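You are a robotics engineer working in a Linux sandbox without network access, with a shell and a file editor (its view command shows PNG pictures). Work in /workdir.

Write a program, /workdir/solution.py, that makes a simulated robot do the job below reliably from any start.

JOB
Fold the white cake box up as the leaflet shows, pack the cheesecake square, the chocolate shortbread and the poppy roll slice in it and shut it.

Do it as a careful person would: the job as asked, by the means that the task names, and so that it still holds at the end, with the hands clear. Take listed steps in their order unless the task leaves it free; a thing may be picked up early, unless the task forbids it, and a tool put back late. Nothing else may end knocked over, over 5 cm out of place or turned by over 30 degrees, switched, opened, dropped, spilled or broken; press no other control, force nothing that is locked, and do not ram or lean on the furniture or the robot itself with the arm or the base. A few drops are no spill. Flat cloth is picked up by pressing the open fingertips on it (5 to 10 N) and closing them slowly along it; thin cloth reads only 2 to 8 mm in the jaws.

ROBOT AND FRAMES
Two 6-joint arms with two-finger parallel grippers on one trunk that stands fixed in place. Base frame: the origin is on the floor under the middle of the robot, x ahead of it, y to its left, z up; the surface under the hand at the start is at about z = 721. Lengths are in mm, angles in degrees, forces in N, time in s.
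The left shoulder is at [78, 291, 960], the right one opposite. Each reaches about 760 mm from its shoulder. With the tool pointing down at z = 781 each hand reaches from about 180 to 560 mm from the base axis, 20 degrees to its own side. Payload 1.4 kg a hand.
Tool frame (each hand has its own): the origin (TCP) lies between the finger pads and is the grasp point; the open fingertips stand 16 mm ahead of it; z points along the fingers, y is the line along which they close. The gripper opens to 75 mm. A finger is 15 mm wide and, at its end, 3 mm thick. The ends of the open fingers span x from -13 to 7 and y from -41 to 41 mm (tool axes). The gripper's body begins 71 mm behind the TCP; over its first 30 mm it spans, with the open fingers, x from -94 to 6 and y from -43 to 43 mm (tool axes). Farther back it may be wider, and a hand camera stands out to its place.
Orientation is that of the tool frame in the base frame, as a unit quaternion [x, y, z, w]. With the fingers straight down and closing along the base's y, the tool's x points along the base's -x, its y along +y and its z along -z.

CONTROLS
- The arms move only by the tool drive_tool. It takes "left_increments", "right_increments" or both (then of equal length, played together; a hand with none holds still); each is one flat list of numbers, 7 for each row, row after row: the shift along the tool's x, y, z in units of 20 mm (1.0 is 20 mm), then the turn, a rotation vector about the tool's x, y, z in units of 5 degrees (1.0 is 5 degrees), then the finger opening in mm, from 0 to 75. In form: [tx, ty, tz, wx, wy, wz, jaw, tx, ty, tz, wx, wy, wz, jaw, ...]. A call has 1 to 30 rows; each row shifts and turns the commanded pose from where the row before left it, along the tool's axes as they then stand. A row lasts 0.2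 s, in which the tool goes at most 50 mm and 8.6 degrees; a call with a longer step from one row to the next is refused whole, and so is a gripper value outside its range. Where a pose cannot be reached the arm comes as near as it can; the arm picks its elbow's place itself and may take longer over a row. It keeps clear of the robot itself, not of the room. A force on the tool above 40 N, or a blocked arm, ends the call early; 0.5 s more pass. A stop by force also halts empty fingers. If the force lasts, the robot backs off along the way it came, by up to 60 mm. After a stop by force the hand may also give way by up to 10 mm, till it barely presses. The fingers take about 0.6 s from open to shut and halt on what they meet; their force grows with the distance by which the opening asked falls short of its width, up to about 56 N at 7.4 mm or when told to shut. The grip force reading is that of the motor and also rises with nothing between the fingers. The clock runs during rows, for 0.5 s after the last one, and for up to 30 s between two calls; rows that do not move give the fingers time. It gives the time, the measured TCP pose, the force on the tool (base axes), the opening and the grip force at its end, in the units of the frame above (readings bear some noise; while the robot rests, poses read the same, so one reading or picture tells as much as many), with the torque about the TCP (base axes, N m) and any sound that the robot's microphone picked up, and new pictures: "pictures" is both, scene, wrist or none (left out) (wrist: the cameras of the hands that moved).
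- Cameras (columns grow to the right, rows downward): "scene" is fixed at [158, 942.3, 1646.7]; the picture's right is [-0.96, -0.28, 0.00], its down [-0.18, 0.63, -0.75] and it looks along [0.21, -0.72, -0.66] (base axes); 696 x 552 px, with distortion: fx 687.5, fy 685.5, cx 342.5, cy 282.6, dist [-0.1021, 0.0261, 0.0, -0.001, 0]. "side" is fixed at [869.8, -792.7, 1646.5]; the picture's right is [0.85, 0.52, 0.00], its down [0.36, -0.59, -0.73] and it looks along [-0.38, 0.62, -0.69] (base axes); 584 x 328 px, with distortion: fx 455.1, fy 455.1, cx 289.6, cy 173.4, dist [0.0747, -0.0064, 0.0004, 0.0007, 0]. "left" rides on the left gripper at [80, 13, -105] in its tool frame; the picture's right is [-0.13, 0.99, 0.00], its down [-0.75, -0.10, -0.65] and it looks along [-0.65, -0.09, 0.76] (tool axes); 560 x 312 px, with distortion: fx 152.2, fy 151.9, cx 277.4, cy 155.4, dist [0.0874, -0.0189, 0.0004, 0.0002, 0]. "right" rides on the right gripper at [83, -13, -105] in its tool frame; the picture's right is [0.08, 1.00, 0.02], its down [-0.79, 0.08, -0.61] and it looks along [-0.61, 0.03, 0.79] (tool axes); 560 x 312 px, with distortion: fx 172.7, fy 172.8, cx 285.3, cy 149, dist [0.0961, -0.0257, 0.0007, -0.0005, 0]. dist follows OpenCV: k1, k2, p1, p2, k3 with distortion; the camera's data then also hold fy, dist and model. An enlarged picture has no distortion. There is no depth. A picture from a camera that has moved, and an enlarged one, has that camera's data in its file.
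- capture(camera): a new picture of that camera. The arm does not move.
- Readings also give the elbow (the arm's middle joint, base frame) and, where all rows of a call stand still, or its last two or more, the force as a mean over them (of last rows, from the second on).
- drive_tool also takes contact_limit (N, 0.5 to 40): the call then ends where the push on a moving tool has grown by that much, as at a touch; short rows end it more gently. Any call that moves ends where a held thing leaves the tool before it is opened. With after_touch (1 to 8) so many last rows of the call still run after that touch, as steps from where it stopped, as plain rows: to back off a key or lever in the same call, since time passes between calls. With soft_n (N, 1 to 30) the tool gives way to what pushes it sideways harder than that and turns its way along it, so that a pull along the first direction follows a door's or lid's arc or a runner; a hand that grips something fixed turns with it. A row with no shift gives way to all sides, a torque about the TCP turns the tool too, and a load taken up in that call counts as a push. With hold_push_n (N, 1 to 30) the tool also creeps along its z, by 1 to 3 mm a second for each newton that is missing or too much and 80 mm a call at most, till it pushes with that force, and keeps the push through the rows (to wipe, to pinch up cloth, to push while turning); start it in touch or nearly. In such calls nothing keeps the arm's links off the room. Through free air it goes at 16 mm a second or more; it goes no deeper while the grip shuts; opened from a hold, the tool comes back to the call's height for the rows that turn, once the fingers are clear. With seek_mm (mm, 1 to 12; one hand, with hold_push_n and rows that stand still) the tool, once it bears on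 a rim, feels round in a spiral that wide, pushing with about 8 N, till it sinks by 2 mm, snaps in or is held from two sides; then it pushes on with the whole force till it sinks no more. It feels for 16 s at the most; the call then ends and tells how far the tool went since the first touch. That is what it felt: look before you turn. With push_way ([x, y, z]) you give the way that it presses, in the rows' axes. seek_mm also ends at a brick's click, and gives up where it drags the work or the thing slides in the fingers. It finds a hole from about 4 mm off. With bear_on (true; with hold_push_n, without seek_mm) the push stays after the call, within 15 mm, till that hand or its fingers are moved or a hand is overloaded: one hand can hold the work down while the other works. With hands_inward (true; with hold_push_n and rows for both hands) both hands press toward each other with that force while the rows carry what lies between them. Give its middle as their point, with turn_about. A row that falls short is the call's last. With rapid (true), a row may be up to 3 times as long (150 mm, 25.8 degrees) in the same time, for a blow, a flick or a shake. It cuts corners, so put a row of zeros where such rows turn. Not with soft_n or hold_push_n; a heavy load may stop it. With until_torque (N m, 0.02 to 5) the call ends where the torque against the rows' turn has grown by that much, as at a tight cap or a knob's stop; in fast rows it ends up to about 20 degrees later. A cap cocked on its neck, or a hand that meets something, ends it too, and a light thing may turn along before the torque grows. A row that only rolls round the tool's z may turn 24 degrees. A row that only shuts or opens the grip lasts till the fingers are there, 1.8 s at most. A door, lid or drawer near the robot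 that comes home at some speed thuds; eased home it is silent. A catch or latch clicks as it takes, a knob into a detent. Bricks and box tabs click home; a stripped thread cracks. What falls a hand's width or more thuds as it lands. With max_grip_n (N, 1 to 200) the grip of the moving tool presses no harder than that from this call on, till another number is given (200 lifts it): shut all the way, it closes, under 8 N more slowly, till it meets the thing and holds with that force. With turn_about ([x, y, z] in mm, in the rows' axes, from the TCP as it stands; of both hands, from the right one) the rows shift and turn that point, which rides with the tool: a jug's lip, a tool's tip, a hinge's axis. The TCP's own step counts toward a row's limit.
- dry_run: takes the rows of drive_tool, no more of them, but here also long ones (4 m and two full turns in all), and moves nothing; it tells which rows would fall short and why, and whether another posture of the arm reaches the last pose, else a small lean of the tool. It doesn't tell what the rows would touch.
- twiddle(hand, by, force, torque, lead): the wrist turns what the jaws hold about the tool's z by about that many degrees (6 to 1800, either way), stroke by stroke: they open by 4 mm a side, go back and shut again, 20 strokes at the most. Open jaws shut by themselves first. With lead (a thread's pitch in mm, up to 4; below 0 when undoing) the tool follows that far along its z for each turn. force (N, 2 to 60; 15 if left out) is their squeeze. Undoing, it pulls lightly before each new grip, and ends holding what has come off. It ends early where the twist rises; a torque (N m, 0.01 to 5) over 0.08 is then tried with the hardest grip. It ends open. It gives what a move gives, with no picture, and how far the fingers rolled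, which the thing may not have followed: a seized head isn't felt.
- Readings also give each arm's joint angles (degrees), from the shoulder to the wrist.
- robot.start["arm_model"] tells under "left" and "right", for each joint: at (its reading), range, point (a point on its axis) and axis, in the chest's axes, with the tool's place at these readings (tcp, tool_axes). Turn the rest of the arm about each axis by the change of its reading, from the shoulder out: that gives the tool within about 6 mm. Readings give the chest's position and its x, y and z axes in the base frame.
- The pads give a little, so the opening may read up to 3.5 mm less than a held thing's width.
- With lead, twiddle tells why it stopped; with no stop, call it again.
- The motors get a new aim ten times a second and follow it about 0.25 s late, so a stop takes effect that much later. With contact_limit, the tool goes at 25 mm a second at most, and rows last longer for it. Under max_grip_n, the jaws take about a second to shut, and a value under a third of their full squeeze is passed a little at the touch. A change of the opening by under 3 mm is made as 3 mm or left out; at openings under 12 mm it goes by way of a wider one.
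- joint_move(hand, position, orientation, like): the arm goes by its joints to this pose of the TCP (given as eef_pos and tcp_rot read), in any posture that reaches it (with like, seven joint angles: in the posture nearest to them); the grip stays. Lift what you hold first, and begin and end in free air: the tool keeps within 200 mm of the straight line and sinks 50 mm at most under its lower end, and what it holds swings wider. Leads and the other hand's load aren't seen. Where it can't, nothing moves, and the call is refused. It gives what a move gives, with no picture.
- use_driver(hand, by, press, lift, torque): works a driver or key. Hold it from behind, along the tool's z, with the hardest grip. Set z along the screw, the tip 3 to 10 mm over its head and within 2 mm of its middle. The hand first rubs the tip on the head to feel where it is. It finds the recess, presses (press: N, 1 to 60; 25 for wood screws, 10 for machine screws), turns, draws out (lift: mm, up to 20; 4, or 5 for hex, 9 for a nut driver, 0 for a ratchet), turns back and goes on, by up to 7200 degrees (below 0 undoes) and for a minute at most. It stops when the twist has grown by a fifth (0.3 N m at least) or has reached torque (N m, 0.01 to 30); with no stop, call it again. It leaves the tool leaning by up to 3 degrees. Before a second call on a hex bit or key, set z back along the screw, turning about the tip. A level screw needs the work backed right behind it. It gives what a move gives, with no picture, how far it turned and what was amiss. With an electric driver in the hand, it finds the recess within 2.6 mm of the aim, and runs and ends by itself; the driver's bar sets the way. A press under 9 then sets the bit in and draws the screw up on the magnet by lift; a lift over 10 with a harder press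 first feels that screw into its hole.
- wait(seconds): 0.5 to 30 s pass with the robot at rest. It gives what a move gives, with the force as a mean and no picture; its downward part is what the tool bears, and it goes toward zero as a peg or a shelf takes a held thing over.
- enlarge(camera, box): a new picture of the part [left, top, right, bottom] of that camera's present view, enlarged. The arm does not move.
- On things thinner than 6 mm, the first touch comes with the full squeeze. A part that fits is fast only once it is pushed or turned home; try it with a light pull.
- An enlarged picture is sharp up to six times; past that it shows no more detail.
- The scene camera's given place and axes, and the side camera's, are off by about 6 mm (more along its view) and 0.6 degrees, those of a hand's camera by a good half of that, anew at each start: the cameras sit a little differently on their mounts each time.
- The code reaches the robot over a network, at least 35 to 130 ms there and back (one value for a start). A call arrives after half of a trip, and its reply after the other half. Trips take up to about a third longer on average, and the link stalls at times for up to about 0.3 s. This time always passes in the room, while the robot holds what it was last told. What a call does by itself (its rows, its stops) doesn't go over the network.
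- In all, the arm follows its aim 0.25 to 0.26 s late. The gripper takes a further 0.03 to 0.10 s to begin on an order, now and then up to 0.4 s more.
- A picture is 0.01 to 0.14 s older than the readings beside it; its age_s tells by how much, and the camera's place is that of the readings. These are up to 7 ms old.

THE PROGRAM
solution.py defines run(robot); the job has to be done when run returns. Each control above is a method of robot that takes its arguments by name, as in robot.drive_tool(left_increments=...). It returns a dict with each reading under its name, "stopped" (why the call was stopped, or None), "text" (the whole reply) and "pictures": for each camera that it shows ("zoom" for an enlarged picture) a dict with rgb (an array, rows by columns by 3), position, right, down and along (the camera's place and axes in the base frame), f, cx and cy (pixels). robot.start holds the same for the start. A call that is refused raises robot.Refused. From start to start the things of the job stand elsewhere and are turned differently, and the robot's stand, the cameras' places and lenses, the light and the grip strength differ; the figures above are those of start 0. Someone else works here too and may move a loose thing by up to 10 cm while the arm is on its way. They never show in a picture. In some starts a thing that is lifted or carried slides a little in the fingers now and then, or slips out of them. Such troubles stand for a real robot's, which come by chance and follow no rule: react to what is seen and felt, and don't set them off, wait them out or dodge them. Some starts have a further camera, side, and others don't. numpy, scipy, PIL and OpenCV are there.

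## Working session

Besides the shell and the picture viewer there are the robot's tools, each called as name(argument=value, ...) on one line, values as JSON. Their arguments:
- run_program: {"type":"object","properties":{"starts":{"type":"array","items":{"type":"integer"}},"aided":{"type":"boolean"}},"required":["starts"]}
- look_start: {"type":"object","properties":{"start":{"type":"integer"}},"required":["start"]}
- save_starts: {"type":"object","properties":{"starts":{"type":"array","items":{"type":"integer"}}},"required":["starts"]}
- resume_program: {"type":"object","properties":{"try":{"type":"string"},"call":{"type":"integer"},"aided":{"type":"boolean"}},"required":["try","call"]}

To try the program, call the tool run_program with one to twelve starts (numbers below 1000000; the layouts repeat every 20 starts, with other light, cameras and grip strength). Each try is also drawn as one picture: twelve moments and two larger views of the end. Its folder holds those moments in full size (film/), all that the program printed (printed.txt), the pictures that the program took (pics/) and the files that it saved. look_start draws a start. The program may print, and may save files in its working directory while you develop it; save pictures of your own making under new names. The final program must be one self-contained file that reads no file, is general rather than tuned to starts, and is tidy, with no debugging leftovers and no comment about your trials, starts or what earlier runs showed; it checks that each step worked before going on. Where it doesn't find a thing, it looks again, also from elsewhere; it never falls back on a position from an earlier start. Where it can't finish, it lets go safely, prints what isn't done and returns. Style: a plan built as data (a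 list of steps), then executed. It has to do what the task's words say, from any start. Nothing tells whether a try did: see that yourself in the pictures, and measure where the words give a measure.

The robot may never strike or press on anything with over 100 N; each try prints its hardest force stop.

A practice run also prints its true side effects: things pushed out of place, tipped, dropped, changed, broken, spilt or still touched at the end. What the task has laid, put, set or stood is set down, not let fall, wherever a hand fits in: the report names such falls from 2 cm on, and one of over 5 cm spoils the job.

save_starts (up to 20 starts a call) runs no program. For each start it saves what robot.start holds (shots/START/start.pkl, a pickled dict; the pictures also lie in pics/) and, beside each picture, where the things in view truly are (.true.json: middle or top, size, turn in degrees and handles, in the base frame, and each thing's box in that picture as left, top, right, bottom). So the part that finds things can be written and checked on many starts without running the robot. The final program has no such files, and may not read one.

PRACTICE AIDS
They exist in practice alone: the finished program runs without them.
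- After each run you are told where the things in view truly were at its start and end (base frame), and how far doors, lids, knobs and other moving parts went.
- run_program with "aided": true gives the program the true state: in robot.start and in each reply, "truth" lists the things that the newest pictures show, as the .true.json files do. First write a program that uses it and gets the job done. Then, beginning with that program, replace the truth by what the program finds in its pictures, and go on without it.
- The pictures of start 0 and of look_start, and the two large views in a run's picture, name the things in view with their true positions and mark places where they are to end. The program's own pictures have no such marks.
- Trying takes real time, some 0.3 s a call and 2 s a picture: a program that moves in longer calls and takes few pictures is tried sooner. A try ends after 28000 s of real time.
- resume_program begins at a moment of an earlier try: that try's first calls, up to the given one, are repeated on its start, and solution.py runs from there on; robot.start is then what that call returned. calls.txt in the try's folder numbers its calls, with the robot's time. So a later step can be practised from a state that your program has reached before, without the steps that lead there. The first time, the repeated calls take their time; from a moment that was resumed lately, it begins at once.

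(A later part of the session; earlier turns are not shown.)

View /workdir/pics/m.png

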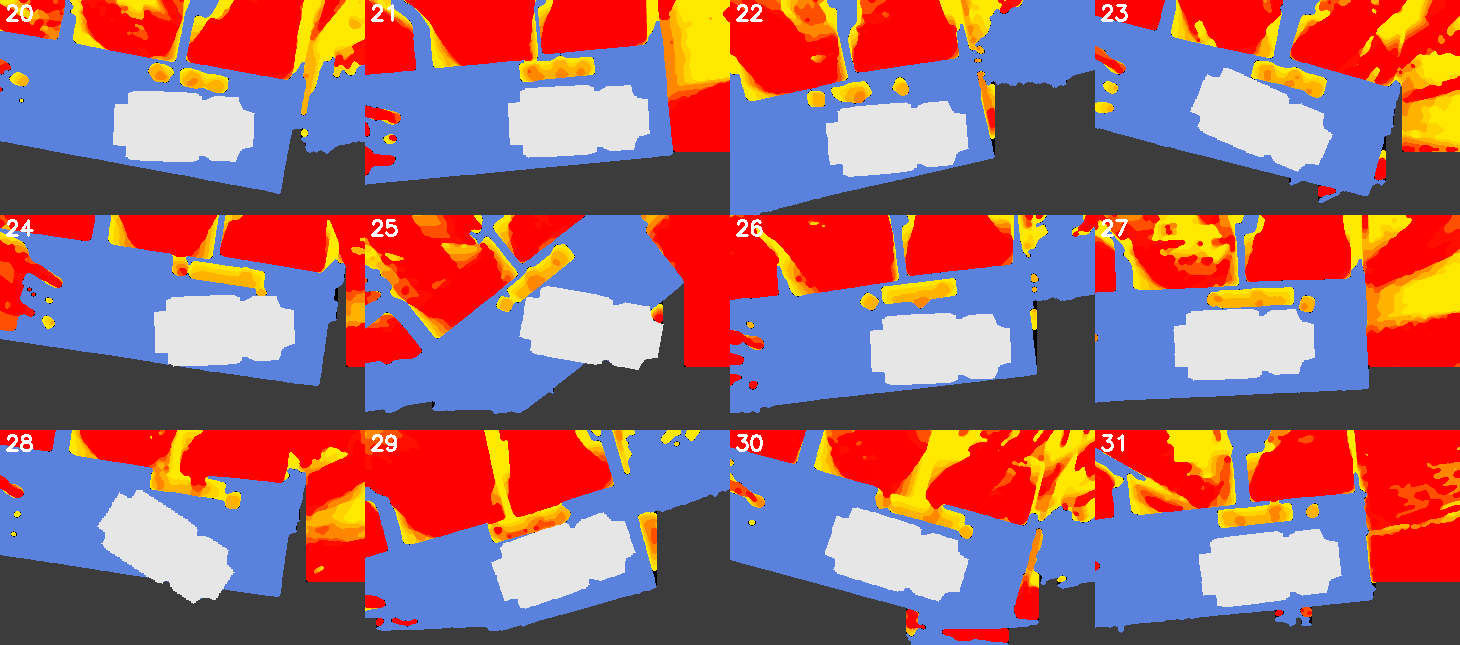

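```bash
cd /workdir && wc -l src/*.py exp/*.py *.py && cat src/10_geom.py src/20_arm.py
```

```text
   110 src/10_geom.py
   184 src/20_arm.py
   139 src/30_box.py
   208 src/40_rig.py
   135 src/50_view.py
   100 src/52_eyes.py
   104 src/54_room.py
    79 src/56_look.py
   451 src/60_fold.py
    55 src/65_pack.py
    51 exp/dbg.py
    21 exp/e1.py
    12 exp/e10.py
    15 exp/e2.py
    24 exp/e3.py
    26 exp/e4.py
    27 exp/e5.py
    32 exp/e6.py
    45 exp/e7.py
    48 exp/e8.py
    31 exp/e9.py
    16 exp/f1.py
     4 exp/f2.py
    10 exp/f3.py
    19 exp/f4.py
    16 exp/f5.py
    14 exp/f6.py
    10 exp/f7.py
    19 exp/f8.py
    14 exp/f9.py
     5 exp/g1.py
    22 exp/grip.py
   108 exp/lib0.py
     4 exp/nop.py
    51 exp/p1.py
    28 exp/phys.py
    69 exp/vis0.py
    16 cal1.py
    32 cal2.py
    16 fing.py
    20 ident.py
    25 ident2.py
    34 mock.py
     9 mont.py
    37 mos.py
    26 off.py
  1533 solution.py
    11 summ.py
    17 t.py
    18 topmap.py
  4100 total
import re
from collections import namedtuple
from copy import copy
from itertools import product

import cv2
import numpy as np
from scipy.ndimage import map_coordinates
from scipy.spatial import cKDTree
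from scipy.spatial.distance import cdist
from scipy.spatial.transform import Rotation

HANDS = ("left", "right")
X, Y, Z = np.eye(3)


# ---------------------------------------------------------------- geometry

def vec(*a):
    return np.array(a, float)


def unit(v):
    v = np.asarray(v, float)
    return v / (np.linalg.norm(v) or 1.)


def skew(a):
    return np.array([[0, -a[2], a[1]], [a[2], 0, -a[0]], [-a[1], a[0], 0]])


def rot(axis, deg):
    k, t = skew(unit(axis)), np.radians(deg)
    return np.eye(3) + np.sin(t) * k + (1 - np.cos(t)) * k @ k


def spin(axis, angles):
    """Rotation matrices about one unit axis for an array of angles in radians."""
    k, t = skew(axis), np.asarray(angles)[..., None, None]
    return np.eye(3) + np.sin(t) * k + (1 - np.cos(t)) * (k @ k)


def rotvec(R):
    w = vec(R[2, 1] - R[1, 2], R[0, 2] - R[2, 0], R[1, 0] - R[0, 1]) / 2
    s, c = np.linalg.norm(w), (np.trace(R) - 1) / 2
    if c < -0.99:
        return Rotation.from_matrix(R).as_rotvec()
    return w if s < 1e-9 else w * np.arctan2(s, c) / s


def turn(w):
    """Rotation matrix of a rotation vector in radians."""
    size = np.linalg.norm(w)
    return np.eye(3) if size < 1e-12 else rot(w, np.degrees(size))


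def pose(p, R=np.eye(3)):
    T = np.eye(4)
    T[:3, :3], T[:3, 3] = R, p
    return T


def inv(T):
    return pose(-T[:3, :3].T @ T[:3, 3], T[:3, :3].T)


def apply(T, p):
    return np.asarray(p, float) @ T[:3, :3].T + T[:3, 3]


def about(point, R):
    return pose(point - R @ point, R)


def twist(x, centre):
    """Shift x[:3] (mm) and turn x[3:] (degrees) about a centre."""
    return pose(x[:3]) @ about(centre, turn(np.radians(x[3:])))


def blend(A, B, s):
    w = rotvec(B[:3, :3] @ A[:3, :3].T)
    return pose(A[:3, 3] + s * (B[:3, 3] - A[:3, 3]), turn(s * w) @ A[:3, :3])


def apart(A, B):
    """Distance (mm) and angle (degrees) between two poses."""
    return (np.linalg.norm(A[:3, 3] - B[:3, 3]),
            np.degrees(np.linalg.norm(rotvec(B[:3, :3] @ A[:3, :3].T))))


def sind(deg):
    return np.sin(np.radians(deg))


def cosd(deg):
    return np.cos(np.radians(deg))


def heading(v):
    return np.degrees(np.arctan2(v[1], v[0]))


def wrap(deg, period=360):
    return (deg + period / 2) % period - period / 2


class Failure(Exception):
    """A step that cannot be carried out."""


# ---------------------------------------------------------------- arms

TIP = vec(0, 0, 16)                                 # middle of the shut fingertips
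JOINTS = [0, 1, 3, 4, 5, 6]                         # the readings hold one dummy joint
SQUARE = np.radians([0, 0, 90, 0, 90, 0])           # upper arm upright, the rest level
STIFFNESS = vec(80, 80, 80, 10, 10, 10)             # N m / rad
STICTION = np.radians([.29, .66, .48, .46, .53, .44])
BACKLASH = np.radians(.18)
LINK_MASS = vec(0, 1.3, .9, .46, .35, .6)
FREE = np.zeros(6)                                  # no push

# Balls (x, y, z, radius) that fill the gripper with its camera, and one finger.
HAND_BALLS = np.array([(x, y, -80, 19) for x in (-5, -42, -79) for y in (-33, 0, 33)] + [
    (-44, 0, -110, 36), (-44, 0, -140, 34), (-44, 0, -170, 38),
    (25, 0, -92, 16), (55, 0, -104, 18), (90, 0, -118, 28)], float)
FINGER_BALLS = np.array([(0, 1, 9, 7), (-3, 2, -2, 9), (-18, 2, -8, 8), (-4, 4, -20, 10),
                         (-32, 4, -25, 10), (-8, 8, -48, 14), (-38, 8, -48, 14),
                         (-66, 8, -54, 14)], float)
FINGERS = 2 * len(FINGER_BALLS)

Way = namedtuple("Way", "pose jaw push", defaults=[FREE])


def downward(azimuth, pitch=0.):
    """Fingers down, tool x toward an azimuth, the tips swung that way by a pitch."""
    return rot(Z, azimuth) @ rot(X, 180) @ rot(Y, pitch)


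def placed(point, R, at=TIP):
    """The tool pose that has a point of the tool at a point in space."""
    return pose(np.asarray(point, float) - R @ np.asarray(at, float), R)


def wrench(T, *pushes):
    """Force and moment about the fingertips of (tool point, force) pairs."""
    return sum(np.r_[f, np.cross(T[:3, :3] @ (np.asarray(p) - TIP), f)] for p, f in pushes)


class Arm:
    """Kinematics of one arm, with the errors between its readings and the truth."""

    # joint offsets (deg), camera shift (mm) and turn (deg), sag of joints 2 to 5 (deg / N m)
    PRIOR = np.r_[0, -.8, np.zeros(10), .09, .04, .3, -.4]
    SPREAD = np.r_[1.2, 1, 1, 2.5, 2, 3, 4, 3, 4, .4, .4, .4, .05, .05, .25, .5]

    def __init__(self, start, name):
        model = start["arm_model"][name]
        self.name = name
        self.side = 1 if name == "left" else -1
        self.low, self.high = np.radians(np.array(model["range"])[JOINTS]).T
        self.q = np.radians(np.array(model["at"])[JOINTS])
        T, p = pose(start["chest position"]), []
        for i, angle in zip(JOINTS, np.degrees(SQUARE - self.q)):
            p.append(apply(T, model["point"][i]))
            T = T @ about(np.array(model["point"][i]), rot(model["axis"][i], angle))
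        wrist = vec(p[4][0], p[5][1], p[5][2])
        self.foot = vec(p[0][0], p[0][1], p[1][2])
        self.bones = np.diff([self.foot, p[1], p[2], p[3], wrist, apply(T, model["tcp"])], axis=0)
        self.bones[:, 1] = 0
        self.errors = self.PRIOR.copy()
        self.way = np.zeros(6)
        self.read(start)
        self.jaw = min(self.width, 75.)
        self.restart(self.reading)

    def restart(self, command):
        """Take a pose as the one that the motors are aiming at."""
        self.command = command
        self.q_goal = self.ik(command)[0]
        self.trim, self.lead = np.zeros((2, 6))
        self.push = FREE

    def read(self, reply):
        self.reading = pose(reply[self.name + "_eef_pos"],
                            Rotation.from_quat(reply[self.name + "_tcp_rot"]).as_matrix())
        q = np.radians(np.array(reply[self.name + "_joint angles"])[JOINTS])
        T, J = self.jacobian(q)
        q = q + np.linalg.pinv(J[:3]) @ (self.reading[:3, 3] - T[:3, 3])
        self.way = np.clip(self.way + (q - self.q) / BACKLASH, -1, 1)
        self.q = q
        self.width = reply[self.name + "_width"]
        self.grip = reply[self.name + "_grasp_force"]

    def links(self, q):
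        """Tool pose, and a point and the axis of each joint; q may be a stack."""
        d = np.moveaxis(q - SQUARE, -1, 0)
        axes = (-self.side * Z, Y, Y, Y, self.side * Z, -self.side * X)
        bones = (*self.bones[:4], np.zeros(3), self.bones[4])
        R, p = np.eye(3), np.broadcast_to(self.foot, q.shape[:-1] + (3,))
        points, lines = [], []
        for axis, bone, angle in zip(axes, bones, d):
            R = R @ spin(axis, angle)
            points.append(p)
            lines.append(R @ axis)
            p = p + R @ bone
        T = np.zeros(q.shape[:-1] + (4, 4))
        T[..., :3, :3], T[..., :3, 3], T[..., 3, 3] = R @ spin(Y, np.pi / 2), p, 1
        return T, np.stack(points, -2), np.stack(lines, -2)

    def fk(self, q):
        return self.links(q)[0]

    def ik(self, T):
        """Joint angles for a pose or a stack of them, and the degrees left to a limit."""
        T = np.asarray(T)
        R = T[..., :3, :3] @ spin(Y, -np.pi / 2)
        w = T[..., :3, 3] - R @ self.bones[4] - self.foot
        swing = np.arctan2(w[..., 1], w[..., 0])
        M = spin(Z, -swing) @ R
        dip = (np.arctan2(-M[..., 2, 0], M[..., 0, 0]) + np.pi / 2) % (2 * np.pi) - np.pi / 2
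        shoulder, upper, fore, neck = self.bones[:4, 0] - 1j * self.bones[:4, 2]
        span = np.hypot(w[..., 0], w[..., 1]) - 1j * w[..., 2] - shoulder - neck * np.exp(1j * dip)
        cosine = (abs(span) ** 2 - abs(upper) ** 2 - abs(fore) ** 2) / abs(2 * upper * fore)
        elbow = np.arccos(np.clip(cosine, -1, .99)) - np.angle(fore / upper)
        lift = np.angle(span / (upper + fore * np.exp(1j * elbow)))
        q = SQUARE + np.stack([-self.side * swing, lift, elbow, dip - lift - elbow,
                               self.side * np.arcsin(np.clip(M[..., 1, 0], -1, 1)),
                               self.side * np.arctan2(M[..., 1, 2], M[..., 1, 1])], -1)
        spare = np.degrees(np.minimum(q - self.low, self.high - q)).min(-1)
        return q, np.minimum(spare, (abs(upper) + abs(fore) - abs(span)) / 2.5)

    def spare(self, poses):
        return self.ik(poses)[1].min()

    def jacobian(self, q, at=np.zeros(3)):
        T, points, axes = self.links(q)
        return T, np.r_[np.cross(axes, apply(T, at) - points).T, axes.T]

    def weight(self, q):
        """Torque of gravity at each joint."""
        T, p, axes = self.links(q)
        centres = np.array([p[0], *(p[1:4] + p[2:5]) / 2, *apply(T, [[-44, 0, -131], [-40, 0, -90]])])
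        mass = np.cumsum(LINK_MASS[::-1])[::-1]
        lever = np.cumsum((LINK_MASS[:, None] * centres)[::-1], 0)[::-1] - mass[:, None] * p
        return 9.81e-3 * (lever[:, 0] * axes[:, 1] - lever[:, 1] * axes[:, 0])

    def bend(self, q, way=0., errors=None, push=FREE):
        """True joint angles less the read ones."""
        errors = self.errors if errors is None else errors
        load = self.weight(q)
        sag = np.r_[0, errors[12:16], 0] * load
        if push.any():
            torque = self.jacobian(q, TIP)[1].T @ push / 1000
            load, sag = load - torque, sag - vec(.04, .04, .04, .2, .2, .2) * torque
        return np.radians(errors[:6] + sag) + BACKLASH * np.clip(load / .05 - way, -1, 1)

    @property
    def pose(self):
        """Where the tool truly is."""
        return self.fk(self.q + self.bend(self.q, self.way, push=self.push))

    @property
    def goal(self):
        """Where the tool was last sent."""
        return self.fk(self.q_goal + self.bend(self.q_goal, push=self.push))

    def balls(self, q, jaw):
        """Centres and radii of balls that fill fingers, hand and arm; q may be a stack."""
        T, p, axes = self.links(q)
        finger = FINGER_BALLS + [0, jaw / 2, 0, 0]
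        hand = np.r_[finger, finger * [1, -1, 1, 1], HAND_BALLS]
        centres = hand[:, :3] @ np.swapaxes(T[..., :3, :3], -1, -2) + T[..., None, :3, 3]
        shoulder, elbow, neck, wrist = (p[..., i:i + 1, :] for i in (1, 2, 3, 4))
        crook = elbow + .24 * np.cross(neck - elbow, axes[..., 2:3, :])
        s = np.linspace(0, 1, 6)[:, None]
        return (np.concatenate([centres, wrist + 48 * self.side * axes[..., 4:5, :],
                                crook + s * (neck - crook), elbow + s[:4] * (shoulder - elbow)], -2),
                np.r_[hand[:, 3], 38, [40] * 6, [45] * 4])

    def aim(self, way):
        """The commanded pose that takes the hand to a true pose, where it gives a push."""
        q, spare = self.ik(way.pose)
        if spare < 0:
            note("out of reach", self.name, float(spare), np.degrees(q))
        q = np.clip(q, self.low, self.high)
        q = q - self.bend(q - self.bend(q), push=way.push)
        self.lead = np.clip(self.lead + (q - self.q_goal) / np.radians(.15), -1, 1)
        self.q_goal, self.push, self.jaw = q, way.push, float(np.clip(way.jaw, 0, 75))
        give = self.jacobian(q, TIP)[1].T @ way.push / 1000 / STIFFNESS
        aim = np.clip(q + give + self.trim + .85 * STICTION * self.lead,
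                      self.low + [.03, .03, .33, .03, .03, .03], self.high - .03)
        return self.fk(aim)
```

```bash
cd /workdir && cat src/30_box.py src/40_rig.py
```

```text
# ---------------------------------------------------------------- the box

Panel = namedtuple("Panel", "parent hinge axis outline")
Edges = namedtuple("Edges", "panel point out cut")
CARD = 1.6                                          # thickness
WALL = 52.                                          # height of the walls
ENDS = {1: "far", -1: "near"}


def cut_blank():
    """The blank in its own frame: x across, y toward the front wall, z out of the base."""
    def both(*half):
        return [*half, *((-x, y) for x, y in half[::-1])]

    parts = {
        "base": (None, (0, 0), X, both((86, -89.6), (86, 89.6))),
        "front wall": ("base", (0, 89.6), X, both((86.8, 89.6), (86.8, 141.7))),
        "wall top": ("front wall", (0, 141.7), X, both((83.7, 141.7), (83.7, 146.4))),
        "inner wall": ("wall top", (0, 146.4), X, both(
            (83.6, 146.4), (80.8, 196.6), (66, 196.6), (64, 198.6), (31.5, 198.6), (29.5, 196.6))),
        "back wall": ("base", (0, -89.6), -X, both((86, -141.6), (86, -89.6))),
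        "lid": ("back wall", (0, -141.6), -X, both((82.7, -313.6), (82.7, -141.6))),
        "flap": ("lid", (0, -313.6), -X, both((66.7, -358.6), (78.5, -313.6)))}
    for g, end in ENDS.items():
        def mirrored(*points):
            return [(g * x, y) for x, y in points][::g]

        parts[end + " side"] = ("base", (86 * g, 0), -g * Y, mirrored(
            (86, -87.1), (138, -87.1), (138, 87.2), (86, 87.2)))
        parts[end + " front ear"] = (end + " side", (112 * g, 87.2), X, mirrored(
            (88, 87.2), (136.5, 87.2), (136.5, 127), (126.7, 146.6), (88, 146.6)))
        parts[end + " back ear"] = (end + " side", (112 * g, -87.1), -X, mirrored(
            (88, -144), (126.7, -144), (136.5, -124.4), (136.5, -87.1), (88, -87.1)))
        parts[end + " wing"] = ("lid", (82.6 * g, -228), -g * Y, mirrored(
            (82.6, -309), (127.5, -292), (127.5, -196), (119, -178), (110, -164.5),
            (100.5, -154.5), (91.5, -148.5), (82.6, -146.8)))
    return {name: Panel(parent, vec(*hinge, 0), axis, np.array([(*p, 0) for p in outline], float))
            for name, (parent, hinge, axis, outline) in parts.items()}


def fill(outline, step):
    """Points spread over a flat outline and along its rim."""
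    shape = np.float32(outline[:, :2])
    low, high = shape.min(0), shape.max(0)
    grid = product(*(np.arange(a + step / 2, b, step) for a, b in zip(low, high)))
    inner = [(x, y, 0) for x, y in grid if cv2.pointPolygonTest(shape, (float(x), float(y)), False) > 0]
    rim = [np.linspace(a, b, int(np.linalg.norm(b - a) / step) + 1, endpoint=False)
           for a, b in zip(outline, np.roll(outline, -1, 0))]
    return np.vstack(rim + inner)


def panel_at(points):
    """The number of the panel at some points of the flat blank, or -1."""
    cell = np.clip(np.rint(2 * (points[..., :2] + 400)), 0, len(CHART) - 1).astype(int)
    return CHART[cell[..., 1], cell[..., 0]]


def chart_blank():
    chart = np.full((1600, 1600), -1, np.int16)
    for k, panel in enumerate(PANELS.values()):
        cv2.fillPoly(chart, [np.int32(np.rint(2 * (panel.outline[:, :2] + 400)))], k)
    return chart


def trace_edges(step=5.):
    """Points on the cut edges and creases: panel, place, outward direction, whether cut."""
    found = []
    for k, panel in enumerate(PANELS.values()):
        for a, b in zip(panel.outline, np.roll(panel.outline, -1, 0)):
            out, n = np.cross(unit(b - a), Z), int(np.linalg.norm(b - a) / step)
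            for p in a + (np.arange(n)[:, None] + .5) / max(n, 1) * (b - a):
                beside = NAMES[panel_at(p + .7 * out)] if panel_at(p + .7 * out) >= 0 else ""
                if not beside or PANELS[beside].parent != NAMES[k]:
                    found.append((k, p, out, beside != panel.parent))
    return Edges(*map(np.array, zip(*found)))


def family(name):
    """A panel and all that hang on it."""
    return [name] + [n for child, panel in PANELS.items() if panel.parent == name for n in family(child)]


PANELS = cut_blank()
NAMES = list(PANELS)
CHART = chart_blank()
EDGES = trace_edges()
SPECKS = {name: fill(panel.outline, 12) for name, panel in PANELS.items()}


class Box:
    """Where the box is and how far each crease is folded (degrees)."""

    def __init__(self, T, folds=None):
        self.T = T
        self.folds = dict.fromkeys(PANELS, 0.) if folds is None else dict(folds)
        self.frames = {"base": T}

    def folded(self, folds):
        return Box(self.T, {**self.folds, **folds})

    def legs(self, *stops):
        """For each of some sets of folds, the shapes on the way to it, ten degrees apart."""
        legs, box = [], self
        for folds in stops:
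            n = 1 + int(max(abs(angle - box.folds[name]) for name, angle in folds.items()) / 10)
            legs.append([box.folded({name: box.folds[name] + k / n * (angle - box.folds[name])
                                     for name, angle in folds.items()}) for k in range(n + 1)])
            box = legs[-1][-1]
        return legs

    def moved(self, T):
        return Box(T, self.folds)

    def frame(self, name):
        """What takes a panel from the flat blank to its place in the room."""
        if name not in self.frames:
            panel = PANELS[name]
            self.frames[name] = self.frame(panel.parent) @ about(panel.hinge, rot(panel.axis, self.folds[name]))
        return self.frames[name]

    def at(self, name, x, y, z=0.):
        return apply(self.frame(name), [x, y, z])

    def cloud(self):
        return np.vstack([apply(self.frame(name), SPECKS[name]) for name in PANELS])

    def sight(self, eye, points):
        """How far each point lies behind each panel as seen from an eye; nan beside the panel."""
        frames = np.array([inv(self.frame(name)) for name in PANELS])
        a = (frames[:, :3, :3] @ eye + frames[:, :3, 3])[:, None]
        rays = (points - eye) @ np.swapaxes(frames[:, :3, :3], 1, 2)
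        t = -a[..., 2] / (rays[..., 2] + 1e-9)
        hit = (t > 0) & (panel_at(a + t[..., None] * rays) == np.arange(len(frames))[:, None])
        return np.where(hit, (1 - t) * np.linalg.norm(points - eye, axis=1), np.nan)


FLAT = Box(np.eye(4))


# ---------------------------------------------------------------- moving

ARM_GAP = 18.                                       # least room between the two arms
SHELF = vec(-200, -440, 795), vec(165, 440, 925)    # what the hands must leave to the robot's body


def gap(a, b):
    """Least distance between two sets of balls."""
    (p, r), (q, s) = a, b
    p, q = p.reshape(-1, 3), q.reshape(-1, 3)
    return (cdist(p, q) - np.resize(r, len(p))[:, None] - np.resize(s, len(q))).min()


def raised(T, height):
    return pose(height * Z) @ T


def backed(T, distance):
    return T @ pose(-distance * Z)


class Rig:
    """Moves the two arms by true poses."""

    def __init__(self, robot):
        self.robot = robot
        self.reply = robot.start
        self.arms = {h: Arm(robot.start, h) for h in HANDS}
        self.heard = ""
        self.table = 721.
        self.clutter = self.things = cKDTree(np.zeros((1, 3)))

    def other(self, hand):
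        return HANDS[hand == "left"]

    def take(self, reply):
        self.reply = reply
        self.heard += reply.get("heard") or ""
        for arm in self.arms.values():
            arm.read(reply)

    def wait(self, seconds):
        self.take(self.robot.wait(seconds=seconds))

    def rows(self, paths):
        """The drive rows of {hand: [Way, ...]}, and the entry that each row belongs to."""
        rows, entries = {h: [] for h in paths}, []
        for i in range(max(map(len, paths.values()))):
            aims = {h: self.arms[h].aim(p[min(i, len(p) - 1)]) for h, p in paths.items()}
            n = 1 + int(max(max(apart(self.arms[h].command, T) / vec(45, 8)) for h, T in aims.items()))
            entries += [i] * n
            for h, T in aims.items():
                arm = self.arms[h]
                stops = [blend(arm.command, T, k / n) for k in range(n + 1)]
                for A, B in zip(stops, stops[1:]):
                    step = inv(A) @ B
                    rows[h].append([*step[:3, 3] / 20, *np.degrees(rotvec(step[:3, :3])) / 5, arm.jaw])
                arm.command = T
        return rows, entries

    def play(self, paths, slips=3, **options):
        """Drive the hands along their ways; the card may slip in the fingers so many times."""
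        resting = {h: [Way(arm.goal, arm.jaw, arm.push)] for h, arm in self.arms.items()}
        rows, entries = self.rows(paths)
        for i in range(0, len(entries), 30):
            self.take(self.robot.drive_tool(**options, **{
                h + "_increments": [float(x) for r in rows[h][i:i + 30] for x in r] for h in rows}))
            trace(self, paths)
            why = self.reply["stopped"] or any("out of reach" in key for key in self.reply) and "out of reach"
            if why:
                self.anchor()
                row = re.search(r"row (\d+)", why)
                if "held thing" not in why or not slips:
                    raise Failure(why)
                k = entries[min(i + (int(row[1]) if row else 30), len(entries)) - 1]
                return self.play({**resting, **{h: p[min(k, len(p) - 1):] for h, p in paths.items()}},
                                 slips - 1, **options)

    def anchor(self):
        """Make sure of the poses that the motors aim at, since rows only add to them."""
        for hand, arm in self.arms.items():
            for shift in ([0, 0, 0], [10, 0, 10], [25, 15 * arm.side, 25]):
                T = pose(shift) @ arm.reading
                try:
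                    self.take(self.robot.joint_move(hand=hand, position=T[:3, 3].tolist(),
                                                    orientation=Rotation.from_matrix(T[:3, :3]).as_quat().tolist()))
                    break
                except self.robot.Refused:
                    T = arm.reading
            arm.restart(T)

    def line(self, hand, *goals, jaw=None, push=FREE, step=20., swing=5., after=None):
        """Rows along straight lines through the goals; the push changes gradually."""
        arm = self.arms[hand]
        at, opening, now = after or Way(arm.goal, arm.jaw, arm.push)
        poses, rows = [], []
        for goal in goals:
            n = 1 + int(max(apart(at, goal) / vec(step, swing)))
            poses += [blend(at, goal, (k + 1) / n) for k in range(n)]
            at = goal
        while poses or np.linalg.norm(push - now) > 1e-6:
            now = push + (now - push) * max(0, 1 - 3 / (np.linalg.norm((push - now)[:3]) + 1e-9))
            rows.append(Way(poses.pop(0) if poses else at, opening if jaw is None else jaw, now))
        return rows

    def move(self, hand, *goals, **how):
        return self.play({hand: self.line(hand, *goals, **how)})

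    def follow(self, hand, *knots, step=8., swing=4.):
        """Go through some ways, with pose and opening changing together."""
        arm = self.arms[hand]
        rows = []
        for a, b in zip((Way(arm.goal, arm.jaw, arm.push), *knots), knots):
            n = 1 + int(max(*apart(a.pose, b.pose) / vec(step, swing), abs(b.jaw - a.jaw) / 14))
            rows += [Way(blend(a.pose, b.pose, s), a.jaw + s * (b.jaw - a.jaw), a.push + s * (b.push - a.push))
                     for s in np.arange(1, n + 1) / n]
        self.play({hand: rows})

    def jaws(self, hand, opening, **options):
        arm = self.arms[hand]
        rows = 2 + int(abs(opening - arm.width) / 25)
        return self.play({hand: [Way(arm.goal, opening, arm.push)] * rows}, **options)

    def settle(self, hand, tolerance=1.5, tries=2):
        """Take out what friction has left of the way to the goal."""
        arm = self.arms[hand]
        for _ in range(tries):
            if np.linalg.norm(apply(arm.pose, TIP) - apply(arm.goal, TIP)) < tolerance:
                break
            e = arm.q_goal + arm.bend(arm.q_goal) - arm.q - arm.bend(arm.q, arm.way)
            matters = np.abs(e) * np.linalg.norm(arm.jacobian(arm.q, TIP)[1][:3], axis=0) > .6
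            arm.trim = arm.trim + np.where(matters, e, 0)
            arm.lead = np.where(matters & (e * arm.lead < 0), .6 * np.sign(e), arm.lead)
            self.play({hand: [Way(arm.goal, arm.jaw, arm.push)]})
        arm.trim = np.zeros(6)

    def sweep(self, hand, poses, jaw):
        """The balls of an arm at each of some poses."""
        arm = self.arms[hand]
        return arm.balls(arm.ik(poses)[0], jaw)

    def body(self, hand):
        arm = self.arms[hand]
        return arm.balls(np.array([arm.q, arm.ik(arm.command)[0]]), arm.width)

    def shelf_gap(self, balls):
        p, r = balls
        return (np.linalg.norm(p - np.clip(p, *SHELF), axis=-1) - r).min()

    def room_gap(self, balls):
        p, r = balls
        return (np.min([p[..., 2] - self.table, *(tree.query(p, distance_upper_bound=100)[0]
                                                  for tree in (self.clutter, self.things))], 0) - r).min()

    def route(self, hand, goal):
        """Joint angles along a free way to a pose, or None."""
        arm, beside = self.arms[hand], self.body(self.other(hand))

        def room(q):
            balls = arm.balls(q, max(arm.width, arm.jaw))
            return vec(gap(balls, beside), self.shelf_gap(balls), self.room_gap(balls))

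        def through(poses):
            knots, spare = arm.ik([here, *poses, goal])
            if poses and spare[1:-1].min() < 6:
                return None
            q = np.vstack([np.linspace(a, b, 2 + int(np.abs((b - a) / np.radians([2, 2, 2, 3, 3, 4])).max()))[1:]
                           for a, b in zip(knots, knots[1:])])
            return q if (room(q) >= needed).all() else None

        here = arm.goal
        needed = np.minimum(room(arm.ik([here, goal])[0]) - 2, vec(ARM_GAP + 15, 15, 22))
        random = np.random.default_rng(0)
        tries = [[]] + [[raised(T, max(0, top - T[2, 3])) for T in (here, goal)]
                        for top in max(here[2, 3], goal[2, 3]) + vec(0, 30, 60, 100, 150)]
        for k in range(240):
            shift = random.normal(size=3) * (20 + k / 3) + vec(0, arm.side * k / 3, 40)
            via = pose(shift) @ blend(here, goal, random.uniform())
            tries.append([[via], [raised(here, 50), via, raised(goal, 50)],
                          [pose(shift) @ here, pose(shift) @ goal]][k % 3])
        return next((q for q in map(through, tries) if q is not None), None)

    def travel(self, hand, goal, jaw=None):
        """Go through free air; the other arm makes room where it has to."""
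        arm = self.arms[hand]
        if gap(self.sweep(hand, [goal], 75), self.body(self.other(hand))) < ARM_GAP - 5:
            self.park(self.other(hand))
        q = self.route(hand, goal)
        if q is None and not self.arms[self.other(hand)].push.any():
            self.park(self.other(hand))
            q = self.route(hand, goal)
        if q is None:
            raise Failure(f"the {hand} hand has no free way")
        ways = [Way(T, arm.jaw, FREE) for T in arm.fk(q[1::2])]
        return self.play({hand: ways + [Way(goal, arm.jaw if jaw is None else jaw, FREE)] * 2})

    def park(self, hand):
        arm = self.arms[hand]
        for x, y, z in ((200, 40, 190), (180, 0, 230), (160, 90, 200)):
            goal = placed(vec(*arm.foot[:2], self.table) + [x, arm.side * y, z], downward(180, -10))
            if max(apart(arm.goal, goal)) < 3:
                return
            q = self.route(hand, goal)
            if q is not None:
                return self.play({hand: [Way(T, arm.jaw, FREE) for T in (*arm.fk(q[1::2]), goal)]})
        raise Failure(f"the {hand} hand cannot get out of the way")
```

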